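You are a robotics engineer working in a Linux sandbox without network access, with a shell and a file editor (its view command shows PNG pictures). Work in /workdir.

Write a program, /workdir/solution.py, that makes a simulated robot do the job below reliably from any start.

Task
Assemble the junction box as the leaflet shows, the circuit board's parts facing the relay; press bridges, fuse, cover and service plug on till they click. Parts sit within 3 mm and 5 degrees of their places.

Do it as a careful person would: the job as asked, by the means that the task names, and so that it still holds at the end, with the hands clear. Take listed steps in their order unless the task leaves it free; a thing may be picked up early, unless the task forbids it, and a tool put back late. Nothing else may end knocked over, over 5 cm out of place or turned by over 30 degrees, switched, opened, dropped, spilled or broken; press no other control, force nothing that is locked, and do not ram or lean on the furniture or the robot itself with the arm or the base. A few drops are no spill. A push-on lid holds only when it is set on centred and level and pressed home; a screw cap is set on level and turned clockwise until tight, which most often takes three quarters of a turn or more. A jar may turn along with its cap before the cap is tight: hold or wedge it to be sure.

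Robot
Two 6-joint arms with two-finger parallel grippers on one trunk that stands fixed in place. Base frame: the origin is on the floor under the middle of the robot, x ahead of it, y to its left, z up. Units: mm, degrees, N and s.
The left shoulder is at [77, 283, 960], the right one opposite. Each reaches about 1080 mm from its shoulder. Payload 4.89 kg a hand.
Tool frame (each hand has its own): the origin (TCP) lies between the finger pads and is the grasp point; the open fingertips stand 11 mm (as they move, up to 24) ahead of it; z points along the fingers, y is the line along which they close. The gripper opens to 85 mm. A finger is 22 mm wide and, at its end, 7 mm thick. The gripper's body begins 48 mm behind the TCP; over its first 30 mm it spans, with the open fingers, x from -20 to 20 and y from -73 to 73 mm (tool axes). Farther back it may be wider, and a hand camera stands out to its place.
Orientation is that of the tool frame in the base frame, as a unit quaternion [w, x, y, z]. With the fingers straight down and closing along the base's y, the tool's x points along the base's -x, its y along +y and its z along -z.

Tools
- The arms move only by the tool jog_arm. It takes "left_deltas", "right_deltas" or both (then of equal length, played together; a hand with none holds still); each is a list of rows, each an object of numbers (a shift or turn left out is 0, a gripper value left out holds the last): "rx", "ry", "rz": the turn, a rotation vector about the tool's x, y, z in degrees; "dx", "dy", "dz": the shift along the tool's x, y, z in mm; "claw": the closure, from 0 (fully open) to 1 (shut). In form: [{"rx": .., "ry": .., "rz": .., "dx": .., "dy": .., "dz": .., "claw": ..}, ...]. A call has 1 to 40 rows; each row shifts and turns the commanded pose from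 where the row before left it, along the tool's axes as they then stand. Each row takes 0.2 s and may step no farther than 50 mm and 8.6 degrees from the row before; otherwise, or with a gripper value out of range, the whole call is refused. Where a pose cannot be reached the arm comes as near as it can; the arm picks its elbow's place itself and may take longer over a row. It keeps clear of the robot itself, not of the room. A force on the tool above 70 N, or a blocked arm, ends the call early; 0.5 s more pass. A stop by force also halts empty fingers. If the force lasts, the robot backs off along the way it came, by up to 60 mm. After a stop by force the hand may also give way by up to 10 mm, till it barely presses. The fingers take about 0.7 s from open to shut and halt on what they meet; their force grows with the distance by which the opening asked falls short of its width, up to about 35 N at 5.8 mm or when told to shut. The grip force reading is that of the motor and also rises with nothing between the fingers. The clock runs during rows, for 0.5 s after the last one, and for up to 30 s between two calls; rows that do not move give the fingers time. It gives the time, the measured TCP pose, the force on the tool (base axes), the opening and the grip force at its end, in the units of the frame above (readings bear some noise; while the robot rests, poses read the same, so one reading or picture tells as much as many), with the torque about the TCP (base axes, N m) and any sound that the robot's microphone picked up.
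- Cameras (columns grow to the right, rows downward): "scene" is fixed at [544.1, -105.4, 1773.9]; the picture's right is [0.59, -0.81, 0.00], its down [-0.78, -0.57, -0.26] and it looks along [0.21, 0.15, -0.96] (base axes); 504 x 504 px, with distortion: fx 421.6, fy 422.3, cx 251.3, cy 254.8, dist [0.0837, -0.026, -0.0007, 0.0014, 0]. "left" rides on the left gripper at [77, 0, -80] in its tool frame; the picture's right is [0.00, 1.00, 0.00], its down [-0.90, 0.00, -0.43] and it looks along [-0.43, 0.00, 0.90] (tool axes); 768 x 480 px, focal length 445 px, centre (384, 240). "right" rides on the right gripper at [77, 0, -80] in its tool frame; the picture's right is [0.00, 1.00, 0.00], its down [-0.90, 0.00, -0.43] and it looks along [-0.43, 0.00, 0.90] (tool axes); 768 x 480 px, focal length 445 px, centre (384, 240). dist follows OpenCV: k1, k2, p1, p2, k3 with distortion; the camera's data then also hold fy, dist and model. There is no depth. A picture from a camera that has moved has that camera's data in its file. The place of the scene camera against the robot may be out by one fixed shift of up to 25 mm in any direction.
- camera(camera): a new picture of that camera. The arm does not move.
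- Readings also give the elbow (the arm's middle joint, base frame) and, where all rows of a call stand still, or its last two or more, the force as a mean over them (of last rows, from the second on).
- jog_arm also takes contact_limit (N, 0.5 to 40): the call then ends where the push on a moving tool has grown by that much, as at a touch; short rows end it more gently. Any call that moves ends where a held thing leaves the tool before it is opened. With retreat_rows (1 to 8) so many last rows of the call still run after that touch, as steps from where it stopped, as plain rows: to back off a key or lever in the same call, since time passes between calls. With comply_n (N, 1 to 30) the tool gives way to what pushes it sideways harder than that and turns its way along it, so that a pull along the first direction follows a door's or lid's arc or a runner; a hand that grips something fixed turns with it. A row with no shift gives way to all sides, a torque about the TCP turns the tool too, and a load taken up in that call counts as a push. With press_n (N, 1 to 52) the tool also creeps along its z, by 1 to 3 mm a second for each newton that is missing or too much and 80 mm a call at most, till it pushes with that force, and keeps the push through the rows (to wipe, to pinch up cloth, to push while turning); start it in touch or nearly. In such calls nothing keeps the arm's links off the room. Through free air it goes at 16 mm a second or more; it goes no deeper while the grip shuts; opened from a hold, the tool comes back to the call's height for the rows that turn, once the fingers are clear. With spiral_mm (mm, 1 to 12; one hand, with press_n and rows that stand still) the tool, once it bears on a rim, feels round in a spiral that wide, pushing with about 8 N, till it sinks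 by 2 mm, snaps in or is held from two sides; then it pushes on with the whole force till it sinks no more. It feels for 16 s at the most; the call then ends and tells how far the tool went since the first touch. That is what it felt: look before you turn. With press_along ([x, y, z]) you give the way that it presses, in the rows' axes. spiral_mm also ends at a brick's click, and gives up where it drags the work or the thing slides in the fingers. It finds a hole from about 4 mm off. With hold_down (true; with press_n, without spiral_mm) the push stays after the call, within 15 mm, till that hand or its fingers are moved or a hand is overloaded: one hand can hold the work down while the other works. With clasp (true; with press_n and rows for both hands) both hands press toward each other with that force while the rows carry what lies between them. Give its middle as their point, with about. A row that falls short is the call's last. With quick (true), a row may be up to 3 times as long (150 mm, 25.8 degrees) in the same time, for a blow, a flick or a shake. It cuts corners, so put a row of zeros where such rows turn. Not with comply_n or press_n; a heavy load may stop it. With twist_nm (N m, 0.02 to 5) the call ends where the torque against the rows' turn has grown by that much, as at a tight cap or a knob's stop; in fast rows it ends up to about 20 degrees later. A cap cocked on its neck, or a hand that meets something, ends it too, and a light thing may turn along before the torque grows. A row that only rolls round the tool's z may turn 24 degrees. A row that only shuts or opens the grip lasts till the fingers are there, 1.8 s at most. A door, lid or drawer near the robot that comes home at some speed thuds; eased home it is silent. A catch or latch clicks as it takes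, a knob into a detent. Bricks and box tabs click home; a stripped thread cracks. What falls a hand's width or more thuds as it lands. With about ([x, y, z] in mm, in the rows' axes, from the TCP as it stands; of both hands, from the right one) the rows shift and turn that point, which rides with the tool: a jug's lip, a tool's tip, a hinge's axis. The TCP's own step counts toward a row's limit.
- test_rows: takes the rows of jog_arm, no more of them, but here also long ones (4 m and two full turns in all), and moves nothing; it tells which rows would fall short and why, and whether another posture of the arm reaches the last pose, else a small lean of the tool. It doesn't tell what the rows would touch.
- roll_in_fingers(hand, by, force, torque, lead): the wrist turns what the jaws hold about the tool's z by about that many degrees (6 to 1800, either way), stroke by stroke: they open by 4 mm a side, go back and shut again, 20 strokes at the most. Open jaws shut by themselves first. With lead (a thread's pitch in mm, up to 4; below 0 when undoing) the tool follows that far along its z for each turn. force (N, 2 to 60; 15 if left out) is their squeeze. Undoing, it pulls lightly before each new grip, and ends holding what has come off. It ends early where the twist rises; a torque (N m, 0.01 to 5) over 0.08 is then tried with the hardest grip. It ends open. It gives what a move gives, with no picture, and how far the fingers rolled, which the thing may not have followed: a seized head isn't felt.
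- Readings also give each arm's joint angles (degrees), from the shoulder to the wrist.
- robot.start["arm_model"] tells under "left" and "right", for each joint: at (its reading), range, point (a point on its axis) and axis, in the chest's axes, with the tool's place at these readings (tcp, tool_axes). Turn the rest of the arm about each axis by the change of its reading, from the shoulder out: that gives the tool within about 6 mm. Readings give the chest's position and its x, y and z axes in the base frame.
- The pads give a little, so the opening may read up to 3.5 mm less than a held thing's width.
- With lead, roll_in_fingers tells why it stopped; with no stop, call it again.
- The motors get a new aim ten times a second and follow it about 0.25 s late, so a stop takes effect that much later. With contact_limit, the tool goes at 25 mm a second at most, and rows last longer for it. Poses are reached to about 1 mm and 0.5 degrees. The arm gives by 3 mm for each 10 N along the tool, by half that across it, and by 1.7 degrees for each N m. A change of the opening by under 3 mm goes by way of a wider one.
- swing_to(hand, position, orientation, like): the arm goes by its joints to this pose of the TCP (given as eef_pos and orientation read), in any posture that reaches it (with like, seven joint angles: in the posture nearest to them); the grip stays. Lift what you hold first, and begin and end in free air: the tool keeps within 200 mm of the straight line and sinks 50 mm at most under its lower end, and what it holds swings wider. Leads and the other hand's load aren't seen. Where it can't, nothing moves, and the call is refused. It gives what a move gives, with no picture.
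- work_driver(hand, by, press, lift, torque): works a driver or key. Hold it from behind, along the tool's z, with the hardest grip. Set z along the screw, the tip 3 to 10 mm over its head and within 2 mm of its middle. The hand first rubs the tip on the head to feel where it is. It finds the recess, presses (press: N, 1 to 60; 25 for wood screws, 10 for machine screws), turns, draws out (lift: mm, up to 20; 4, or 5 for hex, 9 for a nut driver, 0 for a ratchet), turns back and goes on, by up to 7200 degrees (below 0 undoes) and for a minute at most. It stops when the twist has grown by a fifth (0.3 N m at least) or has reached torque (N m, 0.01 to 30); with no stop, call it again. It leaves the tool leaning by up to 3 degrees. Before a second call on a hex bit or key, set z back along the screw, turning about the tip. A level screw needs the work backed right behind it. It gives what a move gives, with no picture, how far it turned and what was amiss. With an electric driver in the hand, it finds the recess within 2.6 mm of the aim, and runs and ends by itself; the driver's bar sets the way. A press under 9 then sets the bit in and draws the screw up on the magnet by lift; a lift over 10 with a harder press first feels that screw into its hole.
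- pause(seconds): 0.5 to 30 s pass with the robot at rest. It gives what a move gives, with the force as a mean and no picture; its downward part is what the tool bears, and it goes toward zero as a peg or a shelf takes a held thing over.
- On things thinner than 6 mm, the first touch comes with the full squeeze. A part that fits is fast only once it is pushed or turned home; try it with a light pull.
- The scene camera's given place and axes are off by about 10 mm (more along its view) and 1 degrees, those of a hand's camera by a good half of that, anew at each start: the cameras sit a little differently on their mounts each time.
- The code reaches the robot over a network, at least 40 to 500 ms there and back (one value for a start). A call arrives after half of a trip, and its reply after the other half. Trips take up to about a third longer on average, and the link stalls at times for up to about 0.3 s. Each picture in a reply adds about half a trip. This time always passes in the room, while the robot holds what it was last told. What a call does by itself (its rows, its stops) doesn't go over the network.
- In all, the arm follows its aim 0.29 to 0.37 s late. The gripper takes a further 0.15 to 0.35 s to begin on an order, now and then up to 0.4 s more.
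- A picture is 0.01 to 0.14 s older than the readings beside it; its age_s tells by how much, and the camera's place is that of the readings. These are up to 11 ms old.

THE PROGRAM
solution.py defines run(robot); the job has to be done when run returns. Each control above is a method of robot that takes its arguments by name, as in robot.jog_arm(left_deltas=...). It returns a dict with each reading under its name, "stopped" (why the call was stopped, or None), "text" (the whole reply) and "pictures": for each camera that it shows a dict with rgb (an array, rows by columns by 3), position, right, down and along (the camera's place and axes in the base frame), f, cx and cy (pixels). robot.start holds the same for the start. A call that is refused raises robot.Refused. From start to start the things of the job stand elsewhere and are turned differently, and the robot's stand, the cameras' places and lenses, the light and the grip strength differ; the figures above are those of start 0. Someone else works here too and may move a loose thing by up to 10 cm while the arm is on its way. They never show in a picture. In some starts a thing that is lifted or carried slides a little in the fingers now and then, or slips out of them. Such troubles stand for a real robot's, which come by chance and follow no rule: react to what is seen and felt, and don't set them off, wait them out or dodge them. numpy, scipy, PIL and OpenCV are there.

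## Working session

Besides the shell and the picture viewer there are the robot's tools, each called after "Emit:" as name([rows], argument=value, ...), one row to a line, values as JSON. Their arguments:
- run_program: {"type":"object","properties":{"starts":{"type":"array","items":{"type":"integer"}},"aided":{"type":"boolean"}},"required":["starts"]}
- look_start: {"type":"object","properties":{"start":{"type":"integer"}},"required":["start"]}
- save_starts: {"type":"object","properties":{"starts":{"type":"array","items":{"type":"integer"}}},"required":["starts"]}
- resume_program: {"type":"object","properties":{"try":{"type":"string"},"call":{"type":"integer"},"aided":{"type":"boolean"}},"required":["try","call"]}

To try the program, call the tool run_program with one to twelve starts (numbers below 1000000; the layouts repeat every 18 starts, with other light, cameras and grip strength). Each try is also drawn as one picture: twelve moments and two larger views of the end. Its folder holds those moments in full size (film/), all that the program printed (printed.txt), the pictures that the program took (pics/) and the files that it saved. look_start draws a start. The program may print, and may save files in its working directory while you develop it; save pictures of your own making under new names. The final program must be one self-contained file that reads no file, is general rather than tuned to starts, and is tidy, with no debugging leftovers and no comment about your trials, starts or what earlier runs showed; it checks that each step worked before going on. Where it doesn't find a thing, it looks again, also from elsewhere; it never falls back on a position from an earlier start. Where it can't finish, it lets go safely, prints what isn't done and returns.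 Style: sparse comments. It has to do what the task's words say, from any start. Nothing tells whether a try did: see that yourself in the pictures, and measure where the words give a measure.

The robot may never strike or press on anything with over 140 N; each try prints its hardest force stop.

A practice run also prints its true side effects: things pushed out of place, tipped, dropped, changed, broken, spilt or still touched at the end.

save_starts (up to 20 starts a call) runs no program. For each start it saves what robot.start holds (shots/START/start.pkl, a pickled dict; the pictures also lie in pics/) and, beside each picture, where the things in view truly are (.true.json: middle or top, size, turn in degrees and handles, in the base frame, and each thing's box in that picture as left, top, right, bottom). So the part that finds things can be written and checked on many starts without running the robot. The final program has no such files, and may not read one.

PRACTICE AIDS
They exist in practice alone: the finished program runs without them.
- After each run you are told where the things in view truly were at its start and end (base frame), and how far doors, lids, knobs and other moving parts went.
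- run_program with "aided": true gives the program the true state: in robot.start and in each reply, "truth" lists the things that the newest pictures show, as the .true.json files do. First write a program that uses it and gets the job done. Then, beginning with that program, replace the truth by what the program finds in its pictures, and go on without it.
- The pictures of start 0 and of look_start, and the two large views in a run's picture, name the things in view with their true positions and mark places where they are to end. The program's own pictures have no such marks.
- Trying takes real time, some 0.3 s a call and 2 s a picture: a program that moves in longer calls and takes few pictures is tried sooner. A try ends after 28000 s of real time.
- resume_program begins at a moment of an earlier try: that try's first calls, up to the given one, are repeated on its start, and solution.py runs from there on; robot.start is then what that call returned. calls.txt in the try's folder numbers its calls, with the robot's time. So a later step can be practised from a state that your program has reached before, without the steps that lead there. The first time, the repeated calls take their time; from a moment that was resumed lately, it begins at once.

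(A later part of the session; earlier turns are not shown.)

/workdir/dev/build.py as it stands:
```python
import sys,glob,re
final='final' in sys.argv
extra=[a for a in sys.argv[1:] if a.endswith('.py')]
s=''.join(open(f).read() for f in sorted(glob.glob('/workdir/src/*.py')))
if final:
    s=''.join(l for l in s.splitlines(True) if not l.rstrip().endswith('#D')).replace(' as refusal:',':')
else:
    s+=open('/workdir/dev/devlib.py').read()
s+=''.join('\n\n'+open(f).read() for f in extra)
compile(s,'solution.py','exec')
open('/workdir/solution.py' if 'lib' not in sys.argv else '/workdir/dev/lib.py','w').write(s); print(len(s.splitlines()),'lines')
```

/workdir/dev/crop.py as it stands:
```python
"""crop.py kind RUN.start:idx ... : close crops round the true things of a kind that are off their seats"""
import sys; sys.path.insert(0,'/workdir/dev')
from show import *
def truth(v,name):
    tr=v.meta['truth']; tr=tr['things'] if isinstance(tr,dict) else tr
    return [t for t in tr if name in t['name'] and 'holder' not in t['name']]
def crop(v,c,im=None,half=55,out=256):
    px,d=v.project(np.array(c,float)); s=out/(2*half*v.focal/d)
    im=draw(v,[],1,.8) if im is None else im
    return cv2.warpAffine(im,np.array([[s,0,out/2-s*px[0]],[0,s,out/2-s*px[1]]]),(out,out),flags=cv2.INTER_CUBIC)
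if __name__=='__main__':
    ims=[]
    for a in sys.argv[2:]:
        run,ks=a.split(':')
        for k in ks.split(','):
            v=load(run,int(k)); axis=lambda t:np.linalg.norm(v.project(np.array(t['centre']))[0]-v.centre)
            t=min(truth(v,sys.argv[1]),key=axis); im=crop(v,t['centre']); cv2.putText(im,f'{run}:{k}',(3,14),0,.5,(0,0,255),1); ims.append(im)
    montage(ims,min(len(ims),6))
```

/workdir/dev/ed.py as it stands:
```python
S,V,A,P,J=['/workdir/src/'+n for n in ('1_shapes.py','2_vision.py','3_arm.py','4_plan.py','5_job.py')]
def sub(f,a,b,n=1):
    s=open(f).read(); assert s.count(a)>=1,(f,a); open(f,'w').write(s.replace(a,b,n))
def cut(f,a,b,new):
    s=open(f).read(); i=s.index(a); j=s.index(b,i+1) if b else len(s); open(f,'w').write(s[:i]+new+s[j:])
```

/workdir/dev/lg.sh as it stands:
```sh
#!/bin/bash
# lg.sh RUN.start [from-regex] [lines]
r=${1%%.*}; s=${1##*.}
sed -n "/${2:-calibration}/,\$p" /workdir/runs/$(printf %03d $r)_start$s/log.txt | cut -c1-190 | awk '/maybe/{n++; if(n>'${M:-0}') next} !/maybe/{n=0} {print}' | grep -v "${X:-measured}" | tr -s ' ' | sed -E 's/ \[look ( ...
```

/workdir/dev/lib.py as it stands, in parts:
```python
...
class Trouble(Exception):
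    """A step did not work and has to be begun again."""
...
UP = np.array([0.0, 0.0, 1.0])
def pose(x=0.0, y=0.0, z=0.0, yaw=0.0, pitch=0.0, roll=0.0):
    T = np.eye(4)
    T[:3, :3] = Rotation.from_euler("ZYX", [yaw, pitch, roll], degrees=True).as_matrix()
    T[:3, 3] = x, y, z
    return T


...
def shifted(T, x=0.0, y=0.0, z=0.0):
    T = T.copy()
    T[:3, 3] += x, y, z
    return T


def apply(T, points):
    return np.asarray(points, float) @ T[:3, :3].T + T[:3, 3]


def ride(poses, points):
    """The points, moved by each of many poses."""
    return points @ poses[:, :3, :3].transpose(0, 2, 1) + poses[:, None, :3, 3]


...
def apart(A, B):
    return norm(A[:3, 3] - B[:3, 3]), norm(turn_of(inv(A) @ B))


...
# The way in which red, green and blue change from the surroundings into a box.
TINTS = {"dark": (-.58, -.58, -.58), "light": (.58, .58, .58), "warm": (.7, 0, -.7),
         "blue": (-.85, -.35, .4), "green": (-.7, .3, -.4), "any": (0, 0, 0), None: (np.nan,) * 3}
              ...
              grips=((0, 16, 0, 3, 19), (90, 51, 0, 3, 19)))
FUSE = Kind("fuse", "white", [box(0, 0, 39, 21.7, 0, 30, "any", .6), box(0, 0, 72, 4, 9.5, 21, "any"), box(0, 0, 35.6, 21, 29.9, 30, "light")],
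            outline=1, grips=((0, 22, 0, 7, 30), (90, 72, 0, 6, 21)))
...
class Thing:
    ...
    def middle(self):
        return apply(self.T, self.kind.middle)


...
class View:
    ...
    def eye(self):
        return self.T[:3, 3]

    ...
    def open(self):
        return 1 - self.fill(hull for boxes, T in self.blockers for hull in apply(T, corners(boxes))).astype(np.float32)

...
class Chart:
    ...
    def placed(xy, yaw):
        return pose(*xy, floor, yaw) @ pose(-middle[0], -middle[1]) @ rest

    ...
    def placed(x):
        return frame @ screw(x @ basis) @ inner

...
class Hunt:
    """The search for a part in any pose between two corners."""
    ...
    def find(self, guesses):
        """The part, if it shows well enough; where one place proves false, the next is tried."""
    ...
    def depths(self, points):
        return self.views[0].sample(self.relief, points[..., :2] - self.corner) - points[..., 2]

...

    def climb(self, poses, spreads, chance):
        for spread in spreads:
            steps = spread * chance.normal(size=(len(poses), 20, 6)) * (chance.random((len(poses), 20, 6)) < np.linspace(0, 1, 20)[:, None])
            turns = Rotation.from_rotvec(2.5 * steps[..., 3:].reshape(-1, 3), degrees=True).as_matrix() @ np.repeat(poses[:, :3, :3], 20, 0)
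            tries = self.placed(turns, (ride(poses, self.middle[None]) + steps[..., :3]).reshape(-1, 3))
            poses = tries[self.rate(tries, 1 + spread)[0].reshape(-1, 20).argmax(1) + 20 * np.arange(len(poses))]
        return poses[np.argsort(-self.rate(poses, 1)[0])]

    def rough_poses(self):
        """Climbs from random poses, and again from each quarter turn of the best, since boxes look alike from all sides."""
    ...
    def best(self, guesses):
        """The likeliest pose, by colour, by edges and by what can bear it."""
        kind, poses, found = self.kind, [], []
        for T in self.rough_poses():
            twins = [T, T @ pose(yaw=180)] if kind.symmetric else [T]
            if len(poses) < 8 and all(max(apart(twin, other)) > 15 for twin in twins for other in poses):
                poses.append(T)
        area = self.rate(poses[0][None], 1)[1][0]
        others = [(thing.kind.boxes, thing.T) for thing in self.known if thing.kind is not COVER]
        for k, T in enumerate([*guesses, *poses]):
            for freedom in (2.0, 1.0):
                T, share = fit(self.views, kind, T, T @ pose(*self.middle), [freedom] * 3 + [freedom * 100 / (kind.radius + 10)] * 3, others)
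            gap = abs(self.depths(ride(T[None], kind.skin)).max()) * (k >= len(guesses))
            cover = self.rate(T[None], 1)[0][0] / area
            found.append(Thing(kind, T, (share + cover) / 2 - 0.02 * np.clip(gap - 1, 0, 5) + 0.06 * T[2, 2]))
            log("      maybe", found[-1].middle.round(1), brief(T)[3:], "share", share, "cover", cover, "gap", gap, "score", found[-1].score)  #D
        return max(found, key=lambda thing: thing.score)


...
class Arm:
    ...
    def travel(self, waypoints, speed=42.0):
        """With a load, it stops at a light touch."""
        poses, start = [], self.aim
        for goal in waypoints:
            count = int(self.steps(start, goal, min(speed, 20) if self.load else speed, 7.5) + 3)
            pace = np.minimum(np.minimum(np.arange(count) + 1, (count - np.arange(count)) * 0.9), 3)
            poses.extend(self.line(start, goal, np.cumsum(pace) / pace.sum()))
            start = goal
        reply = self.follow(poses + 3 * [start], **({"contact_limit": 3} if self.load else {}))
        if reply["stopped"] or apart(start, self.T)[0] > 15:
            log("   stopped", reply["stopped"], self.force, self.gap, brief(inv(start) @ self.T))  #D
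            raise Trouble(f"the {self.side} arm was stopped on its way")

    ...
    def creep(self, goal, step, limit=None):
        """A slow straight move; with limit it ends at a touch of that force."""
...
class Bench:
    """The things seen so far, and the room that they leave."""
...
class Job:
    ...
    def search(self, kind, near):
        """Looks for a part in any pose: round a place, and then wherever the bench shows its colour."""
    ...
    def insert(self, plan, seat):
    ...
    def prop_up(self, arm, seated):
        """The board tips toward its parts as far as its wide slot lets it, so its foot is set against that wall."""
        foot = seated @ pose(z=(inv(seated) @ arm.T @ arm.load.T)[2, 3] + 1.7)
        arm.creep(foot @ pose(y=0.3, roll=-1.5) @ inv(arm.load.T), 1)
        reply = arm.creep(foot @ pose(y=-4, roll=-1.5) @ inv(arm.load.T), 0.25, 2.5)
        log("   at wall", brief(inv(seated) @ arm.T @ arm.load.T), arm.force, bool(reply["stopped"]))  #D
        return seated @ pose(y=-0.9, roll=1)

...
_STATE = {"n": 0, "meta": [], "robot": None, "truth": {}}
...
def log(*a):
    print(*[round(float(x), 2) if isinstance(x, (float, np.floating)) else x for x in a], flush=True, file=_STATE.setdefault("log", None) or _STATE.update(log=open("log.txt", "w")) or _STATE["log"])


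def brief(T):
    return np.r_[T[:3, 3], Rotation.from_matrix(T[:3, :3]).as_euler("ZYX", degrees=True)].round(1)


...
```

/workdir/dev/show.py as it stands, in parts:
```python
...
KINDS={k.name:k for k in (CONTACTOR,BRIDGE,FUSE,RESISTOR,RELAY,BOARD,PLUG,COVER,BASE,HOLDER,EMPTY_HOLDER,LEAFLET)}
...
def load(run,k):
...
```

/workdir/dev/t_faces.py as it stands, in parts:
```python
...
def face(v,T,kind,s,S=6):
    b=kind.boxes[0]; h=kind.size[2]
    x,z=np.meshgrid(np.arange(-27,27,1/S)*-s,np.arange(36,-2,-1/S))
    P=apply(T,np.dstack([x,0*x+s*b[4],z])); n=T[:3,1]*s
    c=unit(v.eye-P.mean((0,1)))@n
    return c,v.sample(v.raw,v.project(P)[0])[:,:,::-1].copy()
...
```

```bash
cd /workdir && cat > tmp/cases2 <<'E'
fuse:20.1:76-79 fuse:21.5:27-30 fuse:25.5:45-48 fuse:26.4:56-59 fuse:26.4:60-63 fuse:26.4:68-71 fuse:26.4:76-79 fuse:26.4:80-83 fuse:26.4:86-89 fuse:26.4:107-110 contactor:20.1:29-32 bridge:20.1:42-45 bridge:20.1:61-64 resistor:20.1:92-95 resistor:20.1:102-105 relay:20.1:142-145 bridge:20.2:42-45 bridge:20.5:41-44 resistor:21.5:44-47 relay:21.5:65-68 circuit:21.5:99-102 circuit:21.5:113-116 circuit:22.5:3-6 circuit:24.5:10-13 plug:24.5:139-142 contactor:25.1:21-24 bridge:25.1:45-48 resistor:26.10:55-58 contactor:26.11:24-27 circuit:26.4:147-150 circuit:26.6:73-76 contactor:26.9:30-33 cont:19.20:24-27 cont:19.26:23-26 cont:19.33:41-44 cont:19.41:23-26 cont:19.33:23-26 bridge:18.4:78-80 circuit:15.6:73-75
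E
cat > dev/t_hunt.py <<'E'
"""t_hunt.py [regex] : errors of Hunt on tmp/cases2"""
import sys,time,io,re,os; os.environ['OMP_NUM_THREADS']='1'; os.environ['OPENBLAS_NUM_THREADS']='1'; sys.path.insert(0,'/workdir/dev')
from crop import *
import lib
from multiprocessing import Pool
cv2.setNumThreads(0)
def one(a):
    lib._STATE['log']=io.StringIO()
    name,run,ks=a.split(':'); kind=next(k for n,k in KINDS.items() if name in n); i,j=map(int,ks.split('-'))
    V=[load(run,k) for k in range(i,j+1)]; known=V[-1].things; floor=V[0].meta['floor']
    v=V[0]; near=v.eye+v.T[:3,2]*(floor+25-v.eye[2])/v.T[2,2]
    t=time.time(); b=Bench(); b.floor,b.loose,b.outline=floor,known,np.array([[300,-900],[1300,-900],[1300,900],[300,900.]]); h=Hunt(V,kind,b,near[:2]-170,near[:2]+170)
    T=[t for v in V for t in truth(v,kind.name) if not any(k.kind is kind and norm(k.middle-t['centre'])<8 for k in known)][:1]
    if not T: return a+' no truth',0
    T=T[0]; th=h.find([])
    if not th: return a+' NONE',1
    tilt=np.degrees(np.arccos(th.T[2,2])); e=norm(th.middle-T['centre']); et=min(abs(tilt-T['tilt']),abs(180-tilt-T['tilt']))
    bad=e>3 or et>7
    return f"{a} e {e:.1f} tilt {tilt:.0f}/{T['tilt']:.0f} s {th.score:.2f} {time.time()-t:.0f}s"+(' BAD' if bad else ''),bad
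cs=[c for c in open('/workdir/tmp/cases2').read().split() if re.search(sys.argv[1] if len(sys.argv)>1 else '',c)]
with Pool(2) as p: R=p.map(one,cs,1)
print('\n'.join(r[0] for r in R if r[1] or len(R)<15)); print('bad',sum(r[1] for r in R),'of',len(R))
E
time python3 dev/t_hunt.py
```

```text
fuse:26.4:56-59 e 2.1 tilt 15/90 s 0.57 8s BAD
fuse:26.4:60-63 e 4.3 tilt 11/90 s 0.45 8s BAD
fuse:26.4:68-71 e 5.9 tilt 14/90 s 0.61 7s BAD
fuse:26.4:76-79 e 5.4 tilt 4/90 s 0.52 5s BAD
fuse:26.4:80-83 e 2.9 tilt 13/90 s 0.53 8s BAD
fuse:26.4:86-89 e 3.8 tilt 44/90 s 0.55 7s BAD
bridge:20.2:42-45 e 2.6 tilt 2/90 s 0.86 4s BAD
circuit:26.4:147-150 e 3.6 tilt 9/9 s 0.55 5s BAD
bad 8 of 39
real	1m55.460s
user	3m16.596s
sys	0m26.855s
```

```bash
cd /workdir && PYTHONPATH=dev python3 - <<'E'
from ed import *
sub(S,'''TINTS = {"dark": (-.58, -.58, -.58), "light": (.58, .58, .58), "warm": (.7, 0, -.7),''','''TINTS = {"dark": (-.58, -.58, -.58), "light": (.58, .58, .58), "cream": (.6, .58, .55), "warm": (.7, 0, -.7),''')
sub(S,'29.9, 30, "light")]','29.9, 30, "cream")]')
sub(V,'''    def climb(self, poses, spreads, chance):''','''    def wobble(self, T):
        """By how much the part's middle would sink if it tipped."""
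        tips = np.vstack([angle * np.eye(3) for angle in (0, 10, -10, 25, -25, 45, -45)])
        turns = T[:3, :3] @ Rotation.from_rotvec(tips, degrees=True).as_matrix()
        heights = ride(self.placed(turns, apply(T, self.middle)), self.middle[None])[:, 0, 2]
        return heights[0] - heights.min()

    def flat(self, T):
        """The nearest pose in which the part lies on a face."""
        axis = T[:3, abs(T[2, :3]).argmax()]
        turn = Rotation.align_vectors([UP], [axis * np.sign(axis[2])])[0].as_matrix() @ T[:3, :3]
        return self.placed(turn[None], apply(T, self.middle))[0]

    def climb(self, poses, spreads, chance):''')
sub(V,'''            twins = [T, T @ pose(yaw=180)] if kind.symmetric else [T]
''','''            T = self.flat(T) if self.wobble(T) > 0.7 else T
            twins = [T, T @ pose(yaw=180)] if kind.symmetric else [T]
''')
sub(V,'''            gap = abs(self.depths(ride(T[None], kind.skin)).max()) * (k >= len(guesses))
''','''            gap = (abs(self.depths(ride(T[None], kind.skin)).max()) + 2 * self.wobble(T)) * (k >= len(guesses))
''')
E
python3 dev/build.py lib >/dev/null; python3 dev/t_hunt.py;  OMP_NUM_THREADS=1 python3 dev/t_find.py v bridge:20.2:42-45 fuse:26.4:68-71 2>&1 | cut -c1-150
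```

```text
fuse:20.1:76-79 e 11.0 tilt 92/38 s 0.47 4s BAD
fuse:21.5:27-30 NONE
resistor:21.5:44-47 NONE
circuit:21.5:99-102 e 6.8 tilt 112/68 s 0.56 7s BAD
circuit:26.4:147-150 NONE
circuit:15.6:73-75 e 9.2 tilt 7/9 s 0.44 5s BAD
bad 6 of 39
bridge:20.2:42-45 mass 2.51       maybe [727.3 -75.1 747.4] [-99.8  -0.7  89.9] share 0.82 cover 0.83 gap 1.61 score 0.81
      maybe [727.6 -75.  747.9] [80.2  0.8 90.5] share 0.88 cover 0.83 gap 1.56 score 0.85
      maybe [726.6 -74.4 748.9] [  79.8   -0.2 -177.3] share 0.73 cover 0.82 gap 2.07 score 0.7
      maybe [726.6 -74.5 749.7] [-100.3    0.1   -2. ] share 0.83 cover 0.83 gap 4.77 score 0.81
      maybe [730.6 -76.7 749.3] [ 54.    1.9 -95.2] share 0.14 cover 0.49 gap 2.07 score 0.29
      maybe [729.9 -75.8 751.8] [109.5  -1.9 -88.8] share 0.14 cover 0.47 gap 4.9 score 0.23
      maybe [729.9 -76.9 763.7] [-19.5 -80.7  97. ] share 0.22 cover 0.35 gap 13.77 score 0.18
      maybe [729.9 -76.5 764.1] [-19.3 -81.3 -84. ] share 0.26 cover 0.35 gap 13.0 score 0.2
err [-0.4  1.  -0.1] tilt 90 / 90 score 0.85 5.4s
fuse:26.4:68-71 mass 2.37       maybe [777.1 -46.9 750.6] [-83.8   0.2 -90.7] share 0.86 cover 0.78 gap 0.48 score 0.82
      maybe [777.3 -47.  750.9] [-83.8   0.3  88.6] share 0.88 cover 0.8 gap 0.37 score 0.84
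      maybe [775.4 -45.2 755.7] [-88.7  -5.2 176.6] share 0.46 cover 0.71 gap 3.13 score 0.48
      maybe [777.4 -47.2 749.3] [95.6  1.1 18.6] share 0.58 cover 0.77 gap 11.74 score 0.64
      maybe [774.8 -46.5 755.6] [-83.3   1.9 167.6] share 0.57 cover 0.78 gap 4.96 score 0.54
      maybe [776.2 -45.2 752. ] [-172.9   -0.4   96.1] share 0.4 cover 0.66 gap 1.41 score 0.52
      maybe [774.6 -47.1 756. ] [ 5.3 -2.6 93.9] share 0.38 cover 0.66 gap 4.33 score 0.45
      maybe [777.4 -47.1 750.7] [-16.8   2.  -83.6] share 0.25 cover 0.64 gap 3.62 score 0.4
err [ 0.3  0.  -0.1] tilt 89 / 90 score 0.84 6.8s
```

```bash
cd /workdir; sed -n '/def best(self, guesses)/,$p' src/2_vision.py
```

```text
    def best(self, guesses):
        """The likeliest pose, by colour, by edges and by what can bear it."""
        kind, poses, found = self.kind, [], []
        for T in self.rough_poses():
            T = self.flat(T) if self.wobble(T) > 0.7 else T
            twins = [T, T @ pose(yaw=180)] if kind.symmetric else [T]
            if len(poses) < 8 and all(max(apart(twin, other)) > 15 for twin in twins for other in poses):
                poses.append(T)
        area = self.rate(poses[0][None], 1)[1][0]
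        others = [(thing.kind.boxes, thing.T) for thing in self.known if thing.kind is not COVER]
        for k, T in enumerate([*guesses, *poses]):
            for freedom in (2.0, 1.0):
                T, share = fit(self.views, kind, T, T @ pose(*self.middle), [freedom] * 3 + [freedom * 100 / (kind.radius + 10)] * 3, others)
            gap = (abs(self.depths(ride(T[None], kind.skin)).max()) + 2 * self.wobble(T)) * (k >= len(guesses))
            cover = self.rate(T[None], 1)[0][0] / area
            found.append(Thing(kind, T, (share + cover) / 2 - 0.02 * np.clip(gap - 1, 0, 5) + 0.06 * T[2, 2]))
            log("      maybe", found[-1].middle.round(1), brief(T)[3:], "share", share, "cover", cover, "gap", gap, "score", found[-1].score)  #D
        return max(found, key=lambda thing: thing.score)
```

```bash
cd /workdir && PYTHONPATH=dev python3 - <<'E'
from ed import *
cut(V,'''        for T in self.rough_poses():
            T = self.flat''','''        area = self.rate''','''        for T in (T for rough in self.rough_poses() for T in (rough, self.flat(rough))):
            twins = [T, T @ pose(yaw=180)] if kind.symmetric else [T]
            if len(poses) < 12 and all(max(apart(twin, other)) > 12 for twin in twins for other in poses):
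                poses.append(T)
''')
sub(V,'''            gap = (abs(self.depths(ride(T[None], kind.skin)).max()) + 2 * self.wobble(T)) * (k >= len(guesses))
''','''            gap = abs(self.depths(ride(T[None], kind.skin)).max())
            unlikely = (np.clip(gap - 1, 0, 5) + np.clip(self.wobble(T) - 0.5, 0, 2)) * (k >= len(guesses))
''')
sub(V,'- 0.02 * np.clip(gap - 1, 0, 5) + 0.06 * T[2, 2]))','- 0.02 * unlikely + 0.04 * T[2, 2]))')
E
python3 dev/build.py lib >/dev/null; python3 dev/t_hunt.py
```

```text
circuit:26.4:147-150 e 3.6 tilt 9/9 s 0.53 9s BAD
circuit:26.6:73-76 NONE
bad 2 of 39
```

```bash
cd /workdir && PYTHONPATH=dev python3 - <<'E'
from ed import *
cut(J,'''        foot = seated @ pose(z=(inv(seated)''','''        return seated @ pose(y=-0.9''','''        arm.creep(shifted(arm.aim, z=-12), 0.7, 3)
        foot = seated @ pose(z=(inv(seated) @ arm.T @ arm.load.T)[2, 3] + 1.7)
        arm.creep(foot @ pose(y=0.3, roll=-1.5) @ inv(arm.load.T), 1)
        for _ in range(2):
            reply = arm.creep(foot @ pose(y=-4, roll=-1.5) @ inv(arm.load.T), 0.25, 2.5)
            log("   at wall", brief(inv(seated) @ arm.T @ arm.load.T), arm.force, bool(reply["stopped"]))  #D
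''')
sub(A,'''        if reply["stopped"] or apart(start, self.T)[0] > 15:
            log("   stopped", reply["stopped"], self.force''','''        if self.load and not self.holding:
            raise Trouble(f"the {self.load.kind.name} slipped out")
        if reply["stopped"] or apart(start, self.T)[0] > 15:
            log("   stopped", (reply["stopped"] or "")[:80], self.force''')
E
python3 dev/build.py
```

```text
2136 lines
```

Emit:
run_program(starts=[12,13,14,15,16,17,26,33], aided=true)

```text
start 12: the program ran to its end; ended at 817 s after 301 calls; force stops 0; side effects: none; picture: runs/027_start12/film.png
truly, at the start (base frame, mm): junction box base middle [753.0, -15.0, 775.0], turned -77.0 degrees; black contactor middle [807.0, -447.0, 766.0], turned 134.0 degrees; black contactor middle [890.0, -316.0, 766.0], turned 105.0 degrees; blue relay middle [702.0, -190.0, 757.0], turned 146.0 degrees; gold resistor middle [890.0, -370.0, 754.0], turned 6.0 degrees; green circuit board middle [919.0, 261.0, 771.0], turned -105.0 degrees; white fuse middle [916.0, 11.0, 755.0], turned 103.0 degrees; copper bridge middle [785.0, -220.0, 749.0], turned -180.0 degrees; copper bridge middle [710.0, -247.0, 749.0], turned 151.0 degrees; clear cover middle [738.0, 252.0, 783.0], turned 163.0 degrees; orange service plug middle [606.0, -33.0, 765.0], turned 109.0 degrees
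truly, at the end (base frame, mm): junction box base middle [753.0, -16.0, 775.0], turned -77.0 degrees; black contactor middle [770.0, 64.0, 774.0], turned 103.0 degrees; black contactor middle [804.0, -82.0, 774.0], turned 103.0 degrees; blue relay middle [712.0, -34.0, 765.0], turned 103.0 degrees; gold resistor middle [727.0, -99.0, 762.0], turned 103.0 degrees; green circuit board middle [742.0, -19.0, 775.0], turned -77.0 degrees; white fuse middle [695.0, 42.0, 775.0], turned 103.0 degrees; copper bridge middle [777.0, 36.0, 800.0], turned -77.0 degrees; copper bridge middle [798.0, -53.0, 800.0], turned 103.0 degrees; clear cover middle [753.0, -16.0, 792.0], turned -77.0 degrees; orange service plug middle [788.0, -8.0, 815.0], turned 103.0 degrees
Mishap: the contactor is not where it was
The junction box is assembled.

start 13: the program ran to its end; ended at 832 s after 291 calls; force stops 0; side effects: none; picture: runs/027_start13/film.png
truly, at the start (base frame, mm): junction box base middle [751.0, 129.0, 775.0], turned -84.0 degrees; black contactor middle [1058.0, -75.0, 766.0], turned 35.0 degrees; black contactor middle [832.0, -157.0, 766.0], turned 81.0 degrees; blue relay middle [778.0, -188.0, 757.0], turned -173.0 degrees; gold resistor middle [678.0, -29.0, 754.0], turned 176.0 degrees; green circuit board middle [898.0, 333.0, 771.0], turned -75.0 degrees; white fuse middle [928.0, -229.0, 755.0], turned 144.0 degrees; copper bridge middle [624.0, 84.0, 749.0], turned -92.0 degrees; copper bridge middle [618.0, -114.0, 749.0], turned 50.0 degrees; clear cover middle [713.0, 417.0, 783.0], turned 10.0 degrees; orange service plug middle [899.0, 166.0, 765.0], turned 77.0 degrees; board holder middle [902.0, 334.0, 748.0],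 turned -75.0 degrees
truly, at the end (base frame, mm): junction box base middle [751.0, 127.0, 775.0], turned -84.0 degrees; black contactor middle [793.0, 56.0, 774.0], turned 96.0 degrees; black contactor middle [778.0, 205.0, 774.0], turned 96.0 degrees; blue relay middle [708.0, 115.0, 765.0], turned -84.0 degrees; gold resistor middle [715.0, 48.0, 762.0], turned 96.0 degrees; green circuit board middle [741.0, 126.0, 775.0], turned -84.0 degrees; white fuse middle [700.0, 193.0, 775.0], turned -84.0 degrees; copper bridge middle [781.0, 176.0, 800.0], turned -84.0 degrees; copper bridge middle [790.0, 86.0, 800.0], turned 96.0 degrees; clear cover middle [751.0, 127.0, 792.0], turned -84.0 degrees; orange service plug middle [786.0, 131.0, 815.0], turned 95.0 degrees
The junction box is assembled.

start 14: the program ran to its end; ended at 920 s after 339 calls; force stops 0; side effects: none; picture: runs/027_start14/film.png
truly, at the start (base frame, mm): junction box base middle [824.0, 112.0, 775.0], turned -98.0 degrees; black contactor middle [973.0, -32.0, 766.0], turned 170.0 degrees; black contactor middle [966.0, -115.0, 766.0], turned 98.0 degrees; blue relay middle [914.0, -186.0, 757.0], turned 63.0 degrees; gold resistor middle [747.0, -189.0, 754.0], turned -61.0 degrees; green circuit board middle [978.0, 378.0, 771.0], turned -75.0 degrees; white fuse middle [632.0, 80.0, 755.0], turned -99.0 degrees; copper bridge middle [783.0, -318.0, 749.0], turned -40.0 degrees; copper bridge middle [864.0, -93.0, 749.0], turned -104.0 degrees; clear cover middle [834.0, 415.0, 783.0], turned -88.0 degrees; orange service plug middle [673.0, 417.0, 765.0], turned -106.0 degrees
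truly, at the end (base frame, mm): junction box base middle [824.0, 113.0, 775.0], turned -98.0 degrees; black contactor middle [869.0, 182.0, 774.0], turned -98.0 degrees; black contactor middle [849.0, 34.0, 774.0], turned 82.0 degrees; blue relay middle [780.0, 111.0, 765.0], turned 82.0 degrees; gold resistor middle [771.0, 44.0, 762.0], turned -98.0 degrees; green circuit board middle [815.0, 114.0, 775.0], turned -98.0 degrees; white fuse middle [790.0, 188.0, 775.0], turned -98.0 degrees; copper bridge middle [853.0, 63.0, 800.0], turned 82.0 degrees; copper bridge middle [865.0, 153.0, 800.0], turned -98.0 degrees; clear cover middle [824.0, 113.0, 792.0], turned -98.0 degrees; orange service plug middle [859.0, 108.0, 815.0], turned -98.0 degrees
The junction box is assembled.

start 15: the program ran to its end; ended at 974 s after 371 calls; force stops 0; side effects: none; picture: runs/027_start15/film.png
truly, at the start (base frame, mm): junction box base middle [751.0, 37.0, 775.0], turned -22.0 degrees; black contactor middle [876.0, -202.0, 766.0], turned 74.0 degrees; black contactor middle [767.0, -327.0, 766.0], turned -66.0 degrees; blue relay middle [639.0, -253.0, 757.0], turned 160.0 degrees; gold resistor middle [627.0, -386.0, 754.0], turned 146.0 degrees; green circuit board middle [910.0, 317.0, 771.0], turned -95.0 degrees; white fuse middle [583.0, -164.0, 755.0], turned -106.0 degrees; copper bridge middle [797.0, -170.0, 749.0], turned 144.0 degrees; copper bridge middle [696.0, -259.0, 749.0], turned 47.0 degrees; clear cover middle [711.0, 330.0, 783.0], turned 90.0 degrees; orange service plug middle [558.0, -33.0, 765.0], turned -29.0 degrees
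truly, at the end (base frame, mm): junction box base middle [751.0, 37.0, 775.0], turned -22.0 degrees; black contactor middle [834.0, 41.0, 774.0], turned 158.0 degrees; black contactor middle [696.0, 97.0, 774.0], turned -22.0 degrees; blue relay middle [743.0, -7.0, 765.0], turned 158.0 degrees; gold resistor middle [805.0, -32.0, 762.0], turned 158.0 degrees; green circuit board middle [747.0, 26.0, 775.0], turned -22.0 degrees; white fuse middle [670.0, 22.0, 775.0], turned -22.0 degrees; copper bridge middle [722.0, 86.0, 800.0], turned 158.0 degrees; copper bridge middle [807.0, 52.0, 800.0], turned 158.0 degrees; clear cover middle [751.0, 37.0, 792.0], turned -22.0 degrees; orange service plug middle [765.0, 69.0, 815.0], turned -22.0 degrees
Mishap: the contactor did not come up as it should
Mishap: the bridge slipped out
Mishap: the bridge slipped out
Mishap: the resistor is not where it was
The junction box is assembled.

start 16: the program ran to its end; ended at 757 s after 304 calls; force stops 0; side effects: none; picture: runs/027_start16/film.png
truly, at the start (base frame, mm): junction box base middle [771.0, -1.0, 775.0], turned -91.0 degrees; black contactor middle [855.0, -211.0, 766.0], turned 24.0 degrees; black contactor middle [768.0, -303.0, 766.0], turned 177.0 degrees; blue relay middle [765.0, -166.0, 757.0], turned 129.0 degrees; gold resistor middle [628.0, -63.0, 754.0], turned 95.0 degrees; green circuit board middle [912.0, 137.0, 771.0], turned -124.0 degrees; white fuse middle [913.0, 15.0, 755.0], turned 97.0 degrees; copper bridge middle [930.0, -289.0, 749.0], turned 81.0 degrees; copper bridge middle [690.0, -208.0, 749.0], turned -148.0 degrees; clear cover middle [765.0, 407.0, 783.0], turned 74.0 degrees; orange service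 plug middle [833.0, 212.0, 765.0], turned 86.0 degrees; board holder middle [916.0, 134.0, 748.0], turned -124.0 degrees
truly, at the end (base frame, mm): junction box base middle [770.0, -1.0, 775.0], turned -91.0 degrees; black contactor middle [803.0, -77.0, 774.0], turned 89.0 degrees; black contactor middle [806.0, 73.0, 774.0], turned -91.0 degrees; blue relay middle [725.0, -9.0, 765.0], turned 89.0 degrees; gold resistor middle [725.0, -75.0, 762.0], turned 89.0 degrees; green circuit board middle [761.0, -1.0, 775.0], turned -91.0 degrees; white fuse middle [727.0, 70.0, 775.0], turned 89.0 degrees; copper bridge middle [804.0, -47.0, 800.0], turned 88.0 degrees; copper bridge middle [806.0, 44.0, 800.0], turned -91.0 degrees; clear cover middle [770.0, -1.0, 792.0], turned -91.0 degrees; orange service plug middle [805.0, -2.0, 815.0], turned 89.0 degrees
Mishap: the circuit board is not in its seat
The junction box is assembled.

start 17: the program ran to its end; ended at 811 s after 296 calls; force stops 0; side effects: none; picture: runs/027_start17/film.png
truly, at the start (base frame, mm): junction box base middle [663.0, 59.0, 775.0], turned 2.0 degrees; black contactor middle [768.0, -87.0, 766.0], turned 18.0 degrees; black contactor middle [753.0, -360.0, 766.0], turned -3.0 degrees; blue relay middle [646.0, -87.0, 757.0], turned 113.0 degrees; gold resistor middle [597.0, -256.0, 754.0], turned 9.0 degrees; green circuit board middle [889.0, 240.0, 771.0], turned -88.0 degrees; white fuse middle [709.0, -196.0, 755.0], turned -123.0 degrees; copper bridge middle [844.0, -292.0, 749.0], turned -126.0 degrees; copper bridge middle [631.0, -146.0, 749.0], turned -38.0 degrees; clear cover middle [628.0, 336.0, 783.0], turned -87.0 degrees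; orange service plug middle [501.0, 12.0, 765.0], turned 89.0 degrees; board holder middle [894.0, 240.0, 748.0], turned -88.0 degrees; leaflet middle [944.0, -34.0, 873.0], turned -89.0 degrees
truly, at the end (base frame, mm): junction box base middle [664.0, 59.0, 775.0], turned 2.0 degrees; black contactor middle [588.0, 92.0, 774.0], turned 2.0 degrees; black contactor middle [738.0, 97.0, 774.0], turned 2.0 degrees; blue relay middle [674.0, 15.0, 765.0], turned -178.0 degrees; gold resistor middle [741.0, 18.0, 762.0], turned 2.0 degrees; green circuit board middle [664.0, 50.0, 775.0], turned 2.0 degrees; white fuse middle [596.0, 13.0, 775.0], turned -178.0 degrees; copper bridge middle [708.0, 96.0, 800.0], turned -178.0 degrees; copper bridge middle [617.0, 92.0, 800.0], turned 2.0 degrees; clear cover middle [664.0, 59.0, 792.0], turned 2.0 degrees; orange service plug middle [663.0, 94.0, 815.0], turned -178.0 degrees
Mishap: the contactor is not where it was
The junction box is assembled.

start 26: the program ran to its end; ended at 1042 s after 364 calls; force stops 0; side effects: none; picture: runs/027_start26/film.png
truly, at the start (base frame, mm): junction box base middle [750.0, -45.0, 775.0], turned -70.0 degrees; black contactor middle [951.0, -160.0, 766.0], turned -10.0 degrees; black contactor middle [808.0, -274.0, 766.0], turned 154.0 degrees; blue relay middle [957.0, -333.0, 757.0], turned 105.0 degrees; gold resistor middle [738.0, -453.0, 754.0], turned -88.0 degrees; green circuit board middle [929.0, 248.0, 771.0], turned -104.0 degrees; white fuse middle [726.0, -272.0, 755.0], turned 53.0 degrees; copper bridge middle [603.0, -136.0, 749.0], turned 81.0 degrees; copper bridge middle [616.0, -251.0, 749.0], turned -62.0 degrees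; clear cover middle [775.0, 263.0, 783.0], turned -105.0 degrees; orange service plug middle [622.0, 275.0, 765.0], turned 30.0 degrees; board holder middle [934.0, 246.0, 748.0], turned -104.0 degrees
truly, at the end (base frame, mm): junction box base middle [750.0, -45.0, 775.0], turned -69.0 degrees; black contactor middle [810.0, -102.0, 774.0], turned -69.0 degrees; black contactor middle [757.0, 38.0, 774.0], turned 111.0 degrees; blue relay middle [712.0, -67.0, 765.0], turned 111.0 degrees; gold resistor middle [736.0, -130.0, 762.0], turned -69.0 degrees; green circuit board middle [742.0, -48.0, 775.0], turned -69.0 degrees; white fuse middle [685.0, 5.0, 775.0], turned 111.0 degrees; copper bridge middle [767.0, 10.0, 800.0], turned 111.0 degrees; copper bridge middle [799.0, -75.0, 800.0], turned -69.0 degrees; clear cover middle [750.0, -45.0, 792.0], turned -69.0 degrees; orange service plug middle [783.0, -33.0, 815.0], turned -69.0 degrees
Mishap: the resistor is not where it was
Mishap: the circuit board is not in its seat
The junction box is assembled.

start 33: the program ran to its end; ended at 2188 s after 720 calls; force stops 0; side effects: none; picture: runs/027_start33/film.png
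truly, at the start (base frame, mm): junction box base middle [751.0, 37.0, 775.0], turned -22.0 degrees; black contactor middle [876.0, -202.0, 766.0], turned 74.0 degrees; black contactor middle [767.0, -327.0, 766.0], turned -66.0 degrees; blue relay middle [639.0, -253.0, 757.0], turned 160.0 degrees; gold resistor middle [627.0, -386.0, 754.0], turned 146.0 degrees; green circuit board middle [910.0, 317.0, 771.0], turned -95.0 degrees; white fuse middle [583.0, -164.0, 755.0], turned -106.0 degrees; copper bridge middle [797.0, -170.0, 749.0], turned 144.0 degrees; copper bridge middle [696.0, -259.0, 749.0], turned 47.0 degrees; clear cover middle [711.0, 330.0, 783.0], turned 90.0 degrees; orange service plug middle [558.0, -33.0, 765.0], turned -29.0 degrees
truly, at the end (base frame, mm): junction box base middle [752.0, 37.0, 775.0], turned -22.0 degrees; black contactor middle [834.0, 42.0, 774.0], turned -22.0 degrees; black contactor middle [696.0, 98.0, 774.0], turned -22.0 degrees; blue relay middle [743.0, -6.0, 765.0], turned 158.0 degrees; gold resistor middle [804.0, -32.0, 762.0], turned 158.0 degrees; green circuit board middle [748.0, 28.0, 775.0], turned -22.0 degrees; white fuse middle [670.0, 22.0, 775.0], turned -22.0 degrees; copper bridge middle [723.0, 86.0, 800.0], turned 158.0 degrees; copper bridge middle [807.0, 52.0, 800.0], turned -22.0 degrees; clear cover middle [720.0, -240.0, 783.0], turned -21.0 degrees; orange service plug middle [558.0, -33.0, 765.0], turned -29.0 degrees
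Mishap: the circuit board is not in its seat
Mishap: the circuit board is not in its seat
Mishap: the circuit board is not in its seat
Mishap: the circuit board is not in its seat
Mishap: the circuit board is not in its seat
Mishap: the circuit board is not in its seat
Mishap: the circuit board is not in its seat
Mishap: the circuit board is not in its seat
Mishap: the circuit board is not in its seat
Mishap: the circuit board is not in its seat
Mishap: the circuit board is not in its seat
Mishap: there is no place to look from
Mishap: the circuit board is not in its seat
Mishap: the circuit board is not in its seat
Mishap: the circuit board is not in its seat
Mishap: the circuit board is not in its seat
Mishap: the circuit board is not in its seat
Mishap: the circuit board is not in its seat
Mishap: the circuit board is not in its seat
Mishap: there is no place to look from
Mishap: there is no place to look from
Mishap: the circuit board is not in its seat
Mishap: the circuit board is not in its seat
Mishap: the circuit board is not in its seat
Not done: cover, service plug
```

```bash
cd /workdir; for s in 12 13 14 15 16 17 26; do echo "== $s"; grep -E "at wall|seated circuit|no connector|TROUBLE the circ" runs/027_start$s/log.txt | cut -c1-130 | tr -s ' '; done
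```

```text
== 12
 at wall [-0.5 -0.1 -0.5 0.2 -0.1 -1.5] [1.3 0.5 0.4] True
 at wall [-0.5 -0.1 -0.6 0.2 -0. -1.2] [0.4 0. 0.2] True
 seated circuit board [-0.2 0. -0.3 -0.1 -0.1 7.5] 0.72 TRUE [-1.6 -0.1 -0.5] tilt 9
 seated circuit board [-0.3 0.3 -0.1 0. -0. 8. ] 0.6 TRUE [-1.7 -0.2 -0.5] tilt 9
 seated circuit board [ 0. -1. -0.1 0.3 -0. 0.6] 0.68 TRUE [-1.7 0.3 -0.5] tilt 9
 seated circuit board [-0.2 0. -0.3 -0.1 -0.1 7.5] 0.72 TRUE [-1.6 -0.2 -0.5] tilt 9
 seated circuit board [-0.4 0.4 -0.1 0.1 -0. 8. ] 0.61 TRUE [-1.6 -0.1 -0.5] tilt 9
 seated circuit board [ 0. -1.1 -0.1 0.3 -0. 0.5] 0.72 TRUE [-1.6 0.2 -0.5] tilt 9
== 13
 at wall [-0.9 -0.3 -0.2 0.1 0.2 -1.1] [0.3 0. 0. ] True
 at wall [-0.8 -0.5 -0.2 0.1 0.1 -1.2] [0.8 0.7 0.4] True
 seated circuit board [ 0.1 0.8 0.2 -0.3 0.2 2.7] 0.63 TRUE [ 1.2 -0.3 -0.3] tilt 2
 seated circuit board [ 0.3 0.6 0.3 -0.1 0.2 3. ] 0.74 TRUE [ 0.9 -0.5 -0.3] tilt 2
== 14
 at wall [ 0.5 -0.6 -0.5 0. -0.2 -1.6] [ 0.3 -3.3 0.1] True
 at wall [ 0.5 -0.9 -0.6 0. -0.1 -1.6] [ 1.7 -0.1 0.3] True
 seated circuit board [-0.5 0.7 0.1 -0.1 -0. 2. ] 0.88 TRUE [-0.2 -0.3 -1. ] tilt 2
 seated circuit board [-0.5 0.7 0.1 -0.1 -0. 2. ] 0.88 TRUE [-0.3 -0.1 -1. ] tilt 2
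== 15
 at wall [ 0.2 -1.7 1.2 -0.1 -0. -1.4] [-0.3 1.8 -0.5] True
 at wall [ 0.1 -2.1 1.5 0. 0.1 -1.2] [1.3 2.7 0.2] False
 seated circuit board [ 0.2 0.6 0.1 -0. 0.1 5.5] 0.69 TRUE [-0.6 -0.6 -1.2] tilt 5
 seated circuit board [-0.5 1. 0. 0. -0.1 5.5] 0.67 TRUE [-0.4 -0.7 -1.2] tilt 5
 seated circuit board [0.1 0.4 0. 0. 0. 2.3] 0.72 TRUE [-0.5 -0.6 -1.2] tilt 5
 seated circuit board [0.2 0.7 0.1 0. 0.1 5.7] 0.71 TRUE [-0.4 -0.7 -1.2] tilt 5
 seated circuit board [-0.5 1. 0. 0. -0.1 5.5] 0.73 TRUE [-0.5 -0.6 -1.2] tilt 5
 seated circuit board [0.1 0.4 0. 0.1 0. 2.3] 0.75 TRUE [-0.6 -0.8 -1.2] tilt 5
== 16
 at wall [ 0.1 -0.2 1. 0.3 0.2 -1.2] [1.6 0.4 0. ] True
 at wall [ 0.1 -0.6 0.1 0.3 0.5 -1.1] [2.2 0.2 0.6] True
 seated circuit board [-0.1 0.6 0.1 -0.4 0.1 7.4] 0.58 TRUE [-1.9 0.1 -0.9] tilt 9
 seated circuit board [ 0.3 0.1 -0.1 -0.2 0.1 7.5] 0.62 TRUE [-1.9 -0.2 -0.9] tilt 9
 seated circuit board [ 0. 0.2 0. -0.1 0.1 5.2] 0.47 TRUE [-1.8 -0. -0.9] tilt 9
TROUBLE the circuit board is not in its seat
 at wall [ 0.3 -0.3 -1.4 0.1 -0.1 -1.3] [ 0.4 0.2 -0.5] True
 at wall [ 0. -0.5 -1.8 0.1 -0.1 -1.3] [ 1.4 -1.5 0.2] True
 seated circuit board [ 0.1 0.8 0.1 -0.2 -0. 1.6] 0.81 TRUE [ 1.1 0.3 -0.9] tilt 1
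 seated circuit board [ 0.2 0.8 0.2 -0.3 -0.1 2.1] 0.75 TRUE [ 1.4 0.2 -0.9] tilt 1
== 17
 at wall [-0.7 -0.4 -2.1 -0.1 0.2 -1.4] [ 0.8 2.3 -0.9] True
 at wall [-0.5 -0.5 -1.4 0. 0.2 -1.1] [0.3 1.1 0.1] True
 seated circuit board [-0.5 0.7 0.2 -0.4 -0.2 1.9] 0.91 TRUE [-0.5 0.4 -0.4] tilt 1
 seated circuit board [-0.4 0.7 0.2 -0.3 -0.1 2.1] 0.9 TRUE [-0.7 0.6 -0.4] tilt 1
== 26
 at wall [ 0.6 -0.8 0.3 -0.2 -0.2 -1.4] [ 0.3 -1.1 -0.4] True
 at wall [ 0.8 -1. 0.2 -0.3 -0.5 -1.1] [ 0.2 -0.1 -0.2] True
 seated circuit board [-0.2 0.7 0.2 -0.8 0.2 8. ] 0.32 TRUE [-2.6 -0.7 -1.6] tilt 9
 seated circuit board [ 0.3 0.3 -0.2 -0.6 0.1 7.5] 0.53 TRUE [-2.6 -0.4 -1.6] tilt 9
 seated circuit board [-0.7 0.5 -0.1 -0.7 -0.2 7.5] 0.46 TRUE [-1.9 -0.5 -1.6] tilt 9
TROUBLE the circuit board is not in its seat
 at wall [ 0.6 -1.3 -1.2 -0.1 -0.1 -1.2] [ 1.3 0.4 -0.7] True
 at wall [ 0.6 -1.5 -1.3 -0.3 -0.2 -0.9] [1.1 0. 0.3] True
 seated circuit board [-0.2 0.6 0.2 -0.2 0.1 1.3] 0.77 TRUE [ 0.5 -0.1 -1.6] tilt 1
 no connector
 seated circuit board [-0.4 0.9 0.1 -0.5 -0.1 1.4] 0.71 TRUE [ 0.5 -0.2 -1.6] tilt 1
 seated circuit board [-0.2 0.6 0.2 -0.2 0. 1.3] 0.74 TRUE [ 0.6 -0.1 -1.6] tilt 1
```

```bash
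cd /workdir && dev/lg.sh 27.33 '^circuit' 75
```

```text
circuit board left grip 0 direct [914.9 317.2 745.4 -94.5 -0. 3.6]
#63 #64  gap 1.8 force [0.2 0.4 0.5] off [-0. 0.2 0.2 0.1 0.2 -0.1]
#65  lifted None 1.8 [-1.1 -0.6 -0.9]
#66  hold 0.0 0.81 [0.81] TRUE [-0.6 -0.3 -0.9] tilt 3
#67  hold -0.5 0.82 [0.8] TRUE [-0.4 -0.1 -0.5] tilt 0
 hover base None 0
 down [ 0.4 0. -0.3 -0. -0.1 0.1] [ 1.5 -1.6 5.7] 1.8 None
 at wall [ 0.1 -1.6 0.9 -0.2 -0.3 -1.4] [ 0.9 1.2 -0.1] True
 at wall [ 0.4 -1.8 1.4 -0.2 -0.4 -1.3] [0.9 1.8 0.7] True
#68  base [-0.3 -1. 0. -0.2 0. 0. ] 3
 seated circuit board [ 0. 0.6 0.2 -0. 0. 2.2] 0.7 TRUE [ 0.1 0.5 -1.8] tilt 1
 no connector
#69  base [ 0.4 0.2 0. -0. 0. 0. ] 3
 seated circuit board [ 0. 0.8 0.1 -0.4 0.1 1.3] 0.45 TRUE [-0.3 0.5 -1.8] tilt 1
#70  base [ 0. -0.1 0. 0.1 0. 0. ] 3
 seated circuit board [-0. 0.6 0.2 -0. 0. 1.8] 0.75 TRUE [-0.4 0.6 -1.8] tilt 1
 no connector
#71  base [-0.3 -0. 0. -0. 0. 0. ] 3
 seated circuit board [ 0.1 0.9 0.2 -0.5 0.1 1.4] 0.49 TRUE [-0.1 0.5 -1.8] tilt 1
 no connector
#72  base [ 0.1 -0.1 0. 0.2 0. 0. ] 3
 seated circuit board [ 0.2 0.4 0.1 -0.1 0.1 1.5] 0.54 TRUE [-0.2 0.6 -1.8] tilt 1
 no connector
TROUBLE the circuit board is not in its seat
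#73  base [ 0. 0.4 0. -0.3 0. 0. ] 3
#74 #75 #76 #77  made out (array([749.08, 28.67, 774.57]), array([750.3, 32.2, 747.2, -21.6, 0.3, 1.5]), 0.52) TRUE [([748.0, 28.0, 775.0], -22.0, 1)]
#78 #79 #80 #81  made out (array([749.13, 28.27, 774.78]), array([750.5, 31.8, 747.4, -21.8, 0.1, 1.5]), 0.53) TRUE [([748.0, 28.0, 775.0], -22.0, 1)]
 way round [0.66 0. 0. 0. ]
#82  base [-0.1 -0.4 0. 0.1 0. 0. ] 3
 seated circuit board [0.1 0.4 0.1 0.1 0. 3.6] 0.76 TRUE [-0.7 -0.7 -1.9] tilt 1
 no connector
#83  base [-0. 0.3 0. -0. 0. 0. ] 3
 seated circuit board [ 0.1 0.6 0.1 -0.1 0.1 3.1] 0.61 TRUE [-0.7 -0.9 -1.9] tilt 1
#84  base [ 0.2 0.1 0. -0.1 0. 0. ] 3
 seated circuit board [ 0.1 0.3 -0. -0.5 0.1 2.9] 0.26 TRUE [-0.9 -1. -1.9] tilt 1
TROUBLE the circuit board is not in its seat
#85  base [-0.3 -0.1 0. 0.2 0. 0. ] 3
#86 #87 #88 #89  made out (array([748.98, 28.62, 774.57]), array([750.1, 32.1, 747.2, -21.5, 0.5, 1.3]), 0.54) TRUE [([748.0, 28.0, 775.0], -22.0, 1)]
#90 #91 #92 #93  made out (array([748.97, 28.31, 774.39]), array([750.3, 31.6, 747. , -21.8, 0.1, 1. ]), 0.61) TRUE [([748.0, 28.0, 775.0], -22.0, 1)]
 way round [0.7 0. 0. 0. ]
#94  base [ 0.2 -0.1 0. 0. 0. 0. ] 3
 seated circuit board [-0. 0.4 0.1 0. -0. 3.6] 0.72 TRUE [-0.7 -0.9 -1.9] tilt 1
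 no connector
#95  base [-0.1 0.2 0. -0. 0. 0. ] 3
 seated circuit board [-0. 0.7 0.1 -0.2 0.1 3.2] 0.57 TRUE [-0.8 -1.1 -1.9] tilt 1
#96  base [-0. -0.2 0. -0.1 0. 0. ] 3
 seated circuit board [ 0. 0.3 0. -0.4 0. 2.9] 0.24 TRUE [-0.7 -1. -1.9] tilt 1
 no connector
TROUBLE the circuit board is not in its seat
#97  base [-0.1 -0. 0. 0. 0. 0. ] 3
#98 #99 #100 #101  made out (array([748.86, 28.72, 774.44]), array([750.1, 32.3, 747.1, -21.9, 0.4, 1.5]), 0.56) TRUE [([748.0, 28.0, 775.0], -22.0, 1)]
 way round [0.64 0. 0. 0. ]
#102  base [ 0. -0.1 0. 0.1 0. 0. ] 3
 seated circuit board [0.1 0.5 0.1 0.1 0. 3.6] 0.75 TRUE [-0.6 -0.8 -1.9] tilt 1
 no connector
#103  base [ 0.1 -0. 0. -0. 0. 0. ] 3
 seated circuit board [ 0. 0.7 0.1 -0.2 0.1 3.2] 0.57 TRUE [-0.6 -0.8 -1.9] tilt 1
 no connector
#104  base [ 0.4 0.1 0. -0.1 0. 0. ] 3
 seated circuit board [ 0.1 0.3 -0. -0.4 0. 3. ] 0.24 TRUE [-1.1 -0.7 -1.9] tilt 1
TROUBLE the circuit board is not in its seat
#105  base [-0.6 0.2 0. 0.1 0. 0. ] 3
#106 #107 #108 #109  made out (array([749.07, 28.47, 774.58]), array([750.3, 32.1, 747.2, -21.8, 0.4, 1.5]), 0.55) TRUE [([748.0, 28.0, 775.0], -22.0, 1)]
 way round [0.78 0. 0. 0. ]
#110  base [ 0.2 -0.2 0. 0. 0. 0. ] 3
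 seated circuit board [ 0.1 0.4 0.1 0.1 -0. 3.6] 0.75 TRUE [-0.7 -0.9 -1.9] tilt 1
 no connector
#111  base [-0.3 0.1 0. -0.1 0. 0. ] 3
 seated circuit board [ 0.1 0.7 0.1 -0.2 0.1 3.2] 0.61 TRUE [-0.4 -1. -1.9] tilt 1
#112  base [ 0.7 0.2 0. -0.1 0. 0. ] 3
 seated circuit board [ 0.1 0.4 -0.1 -0.5 0.1 2.9] 0.25 TRUE [-1.1 -1. -1.9] tilt 1
TROUBLE the circuit board is not in its seat
#113  base [-0.3 -0.1 0. 0.1 0. 0. ] 3
#114 #115 #116 #117  made out (array([748.96, 28.48, 774.51]), array([750.2, 32. , 747.1, -21.9, 0.4, 1.5]), 0.54) TRUE [([748.0, 28.0, 775.0], -22.0, 1)]
#118 #119 #120 #121  made out (array([748.9 , 28.09, 774.29]), array([750.1, 31.2, 746.9, -21.8, 0. , 0.6]), 0.56) TRUE [([748.0, 28.0, 775.0], -22.0, 1)]
```

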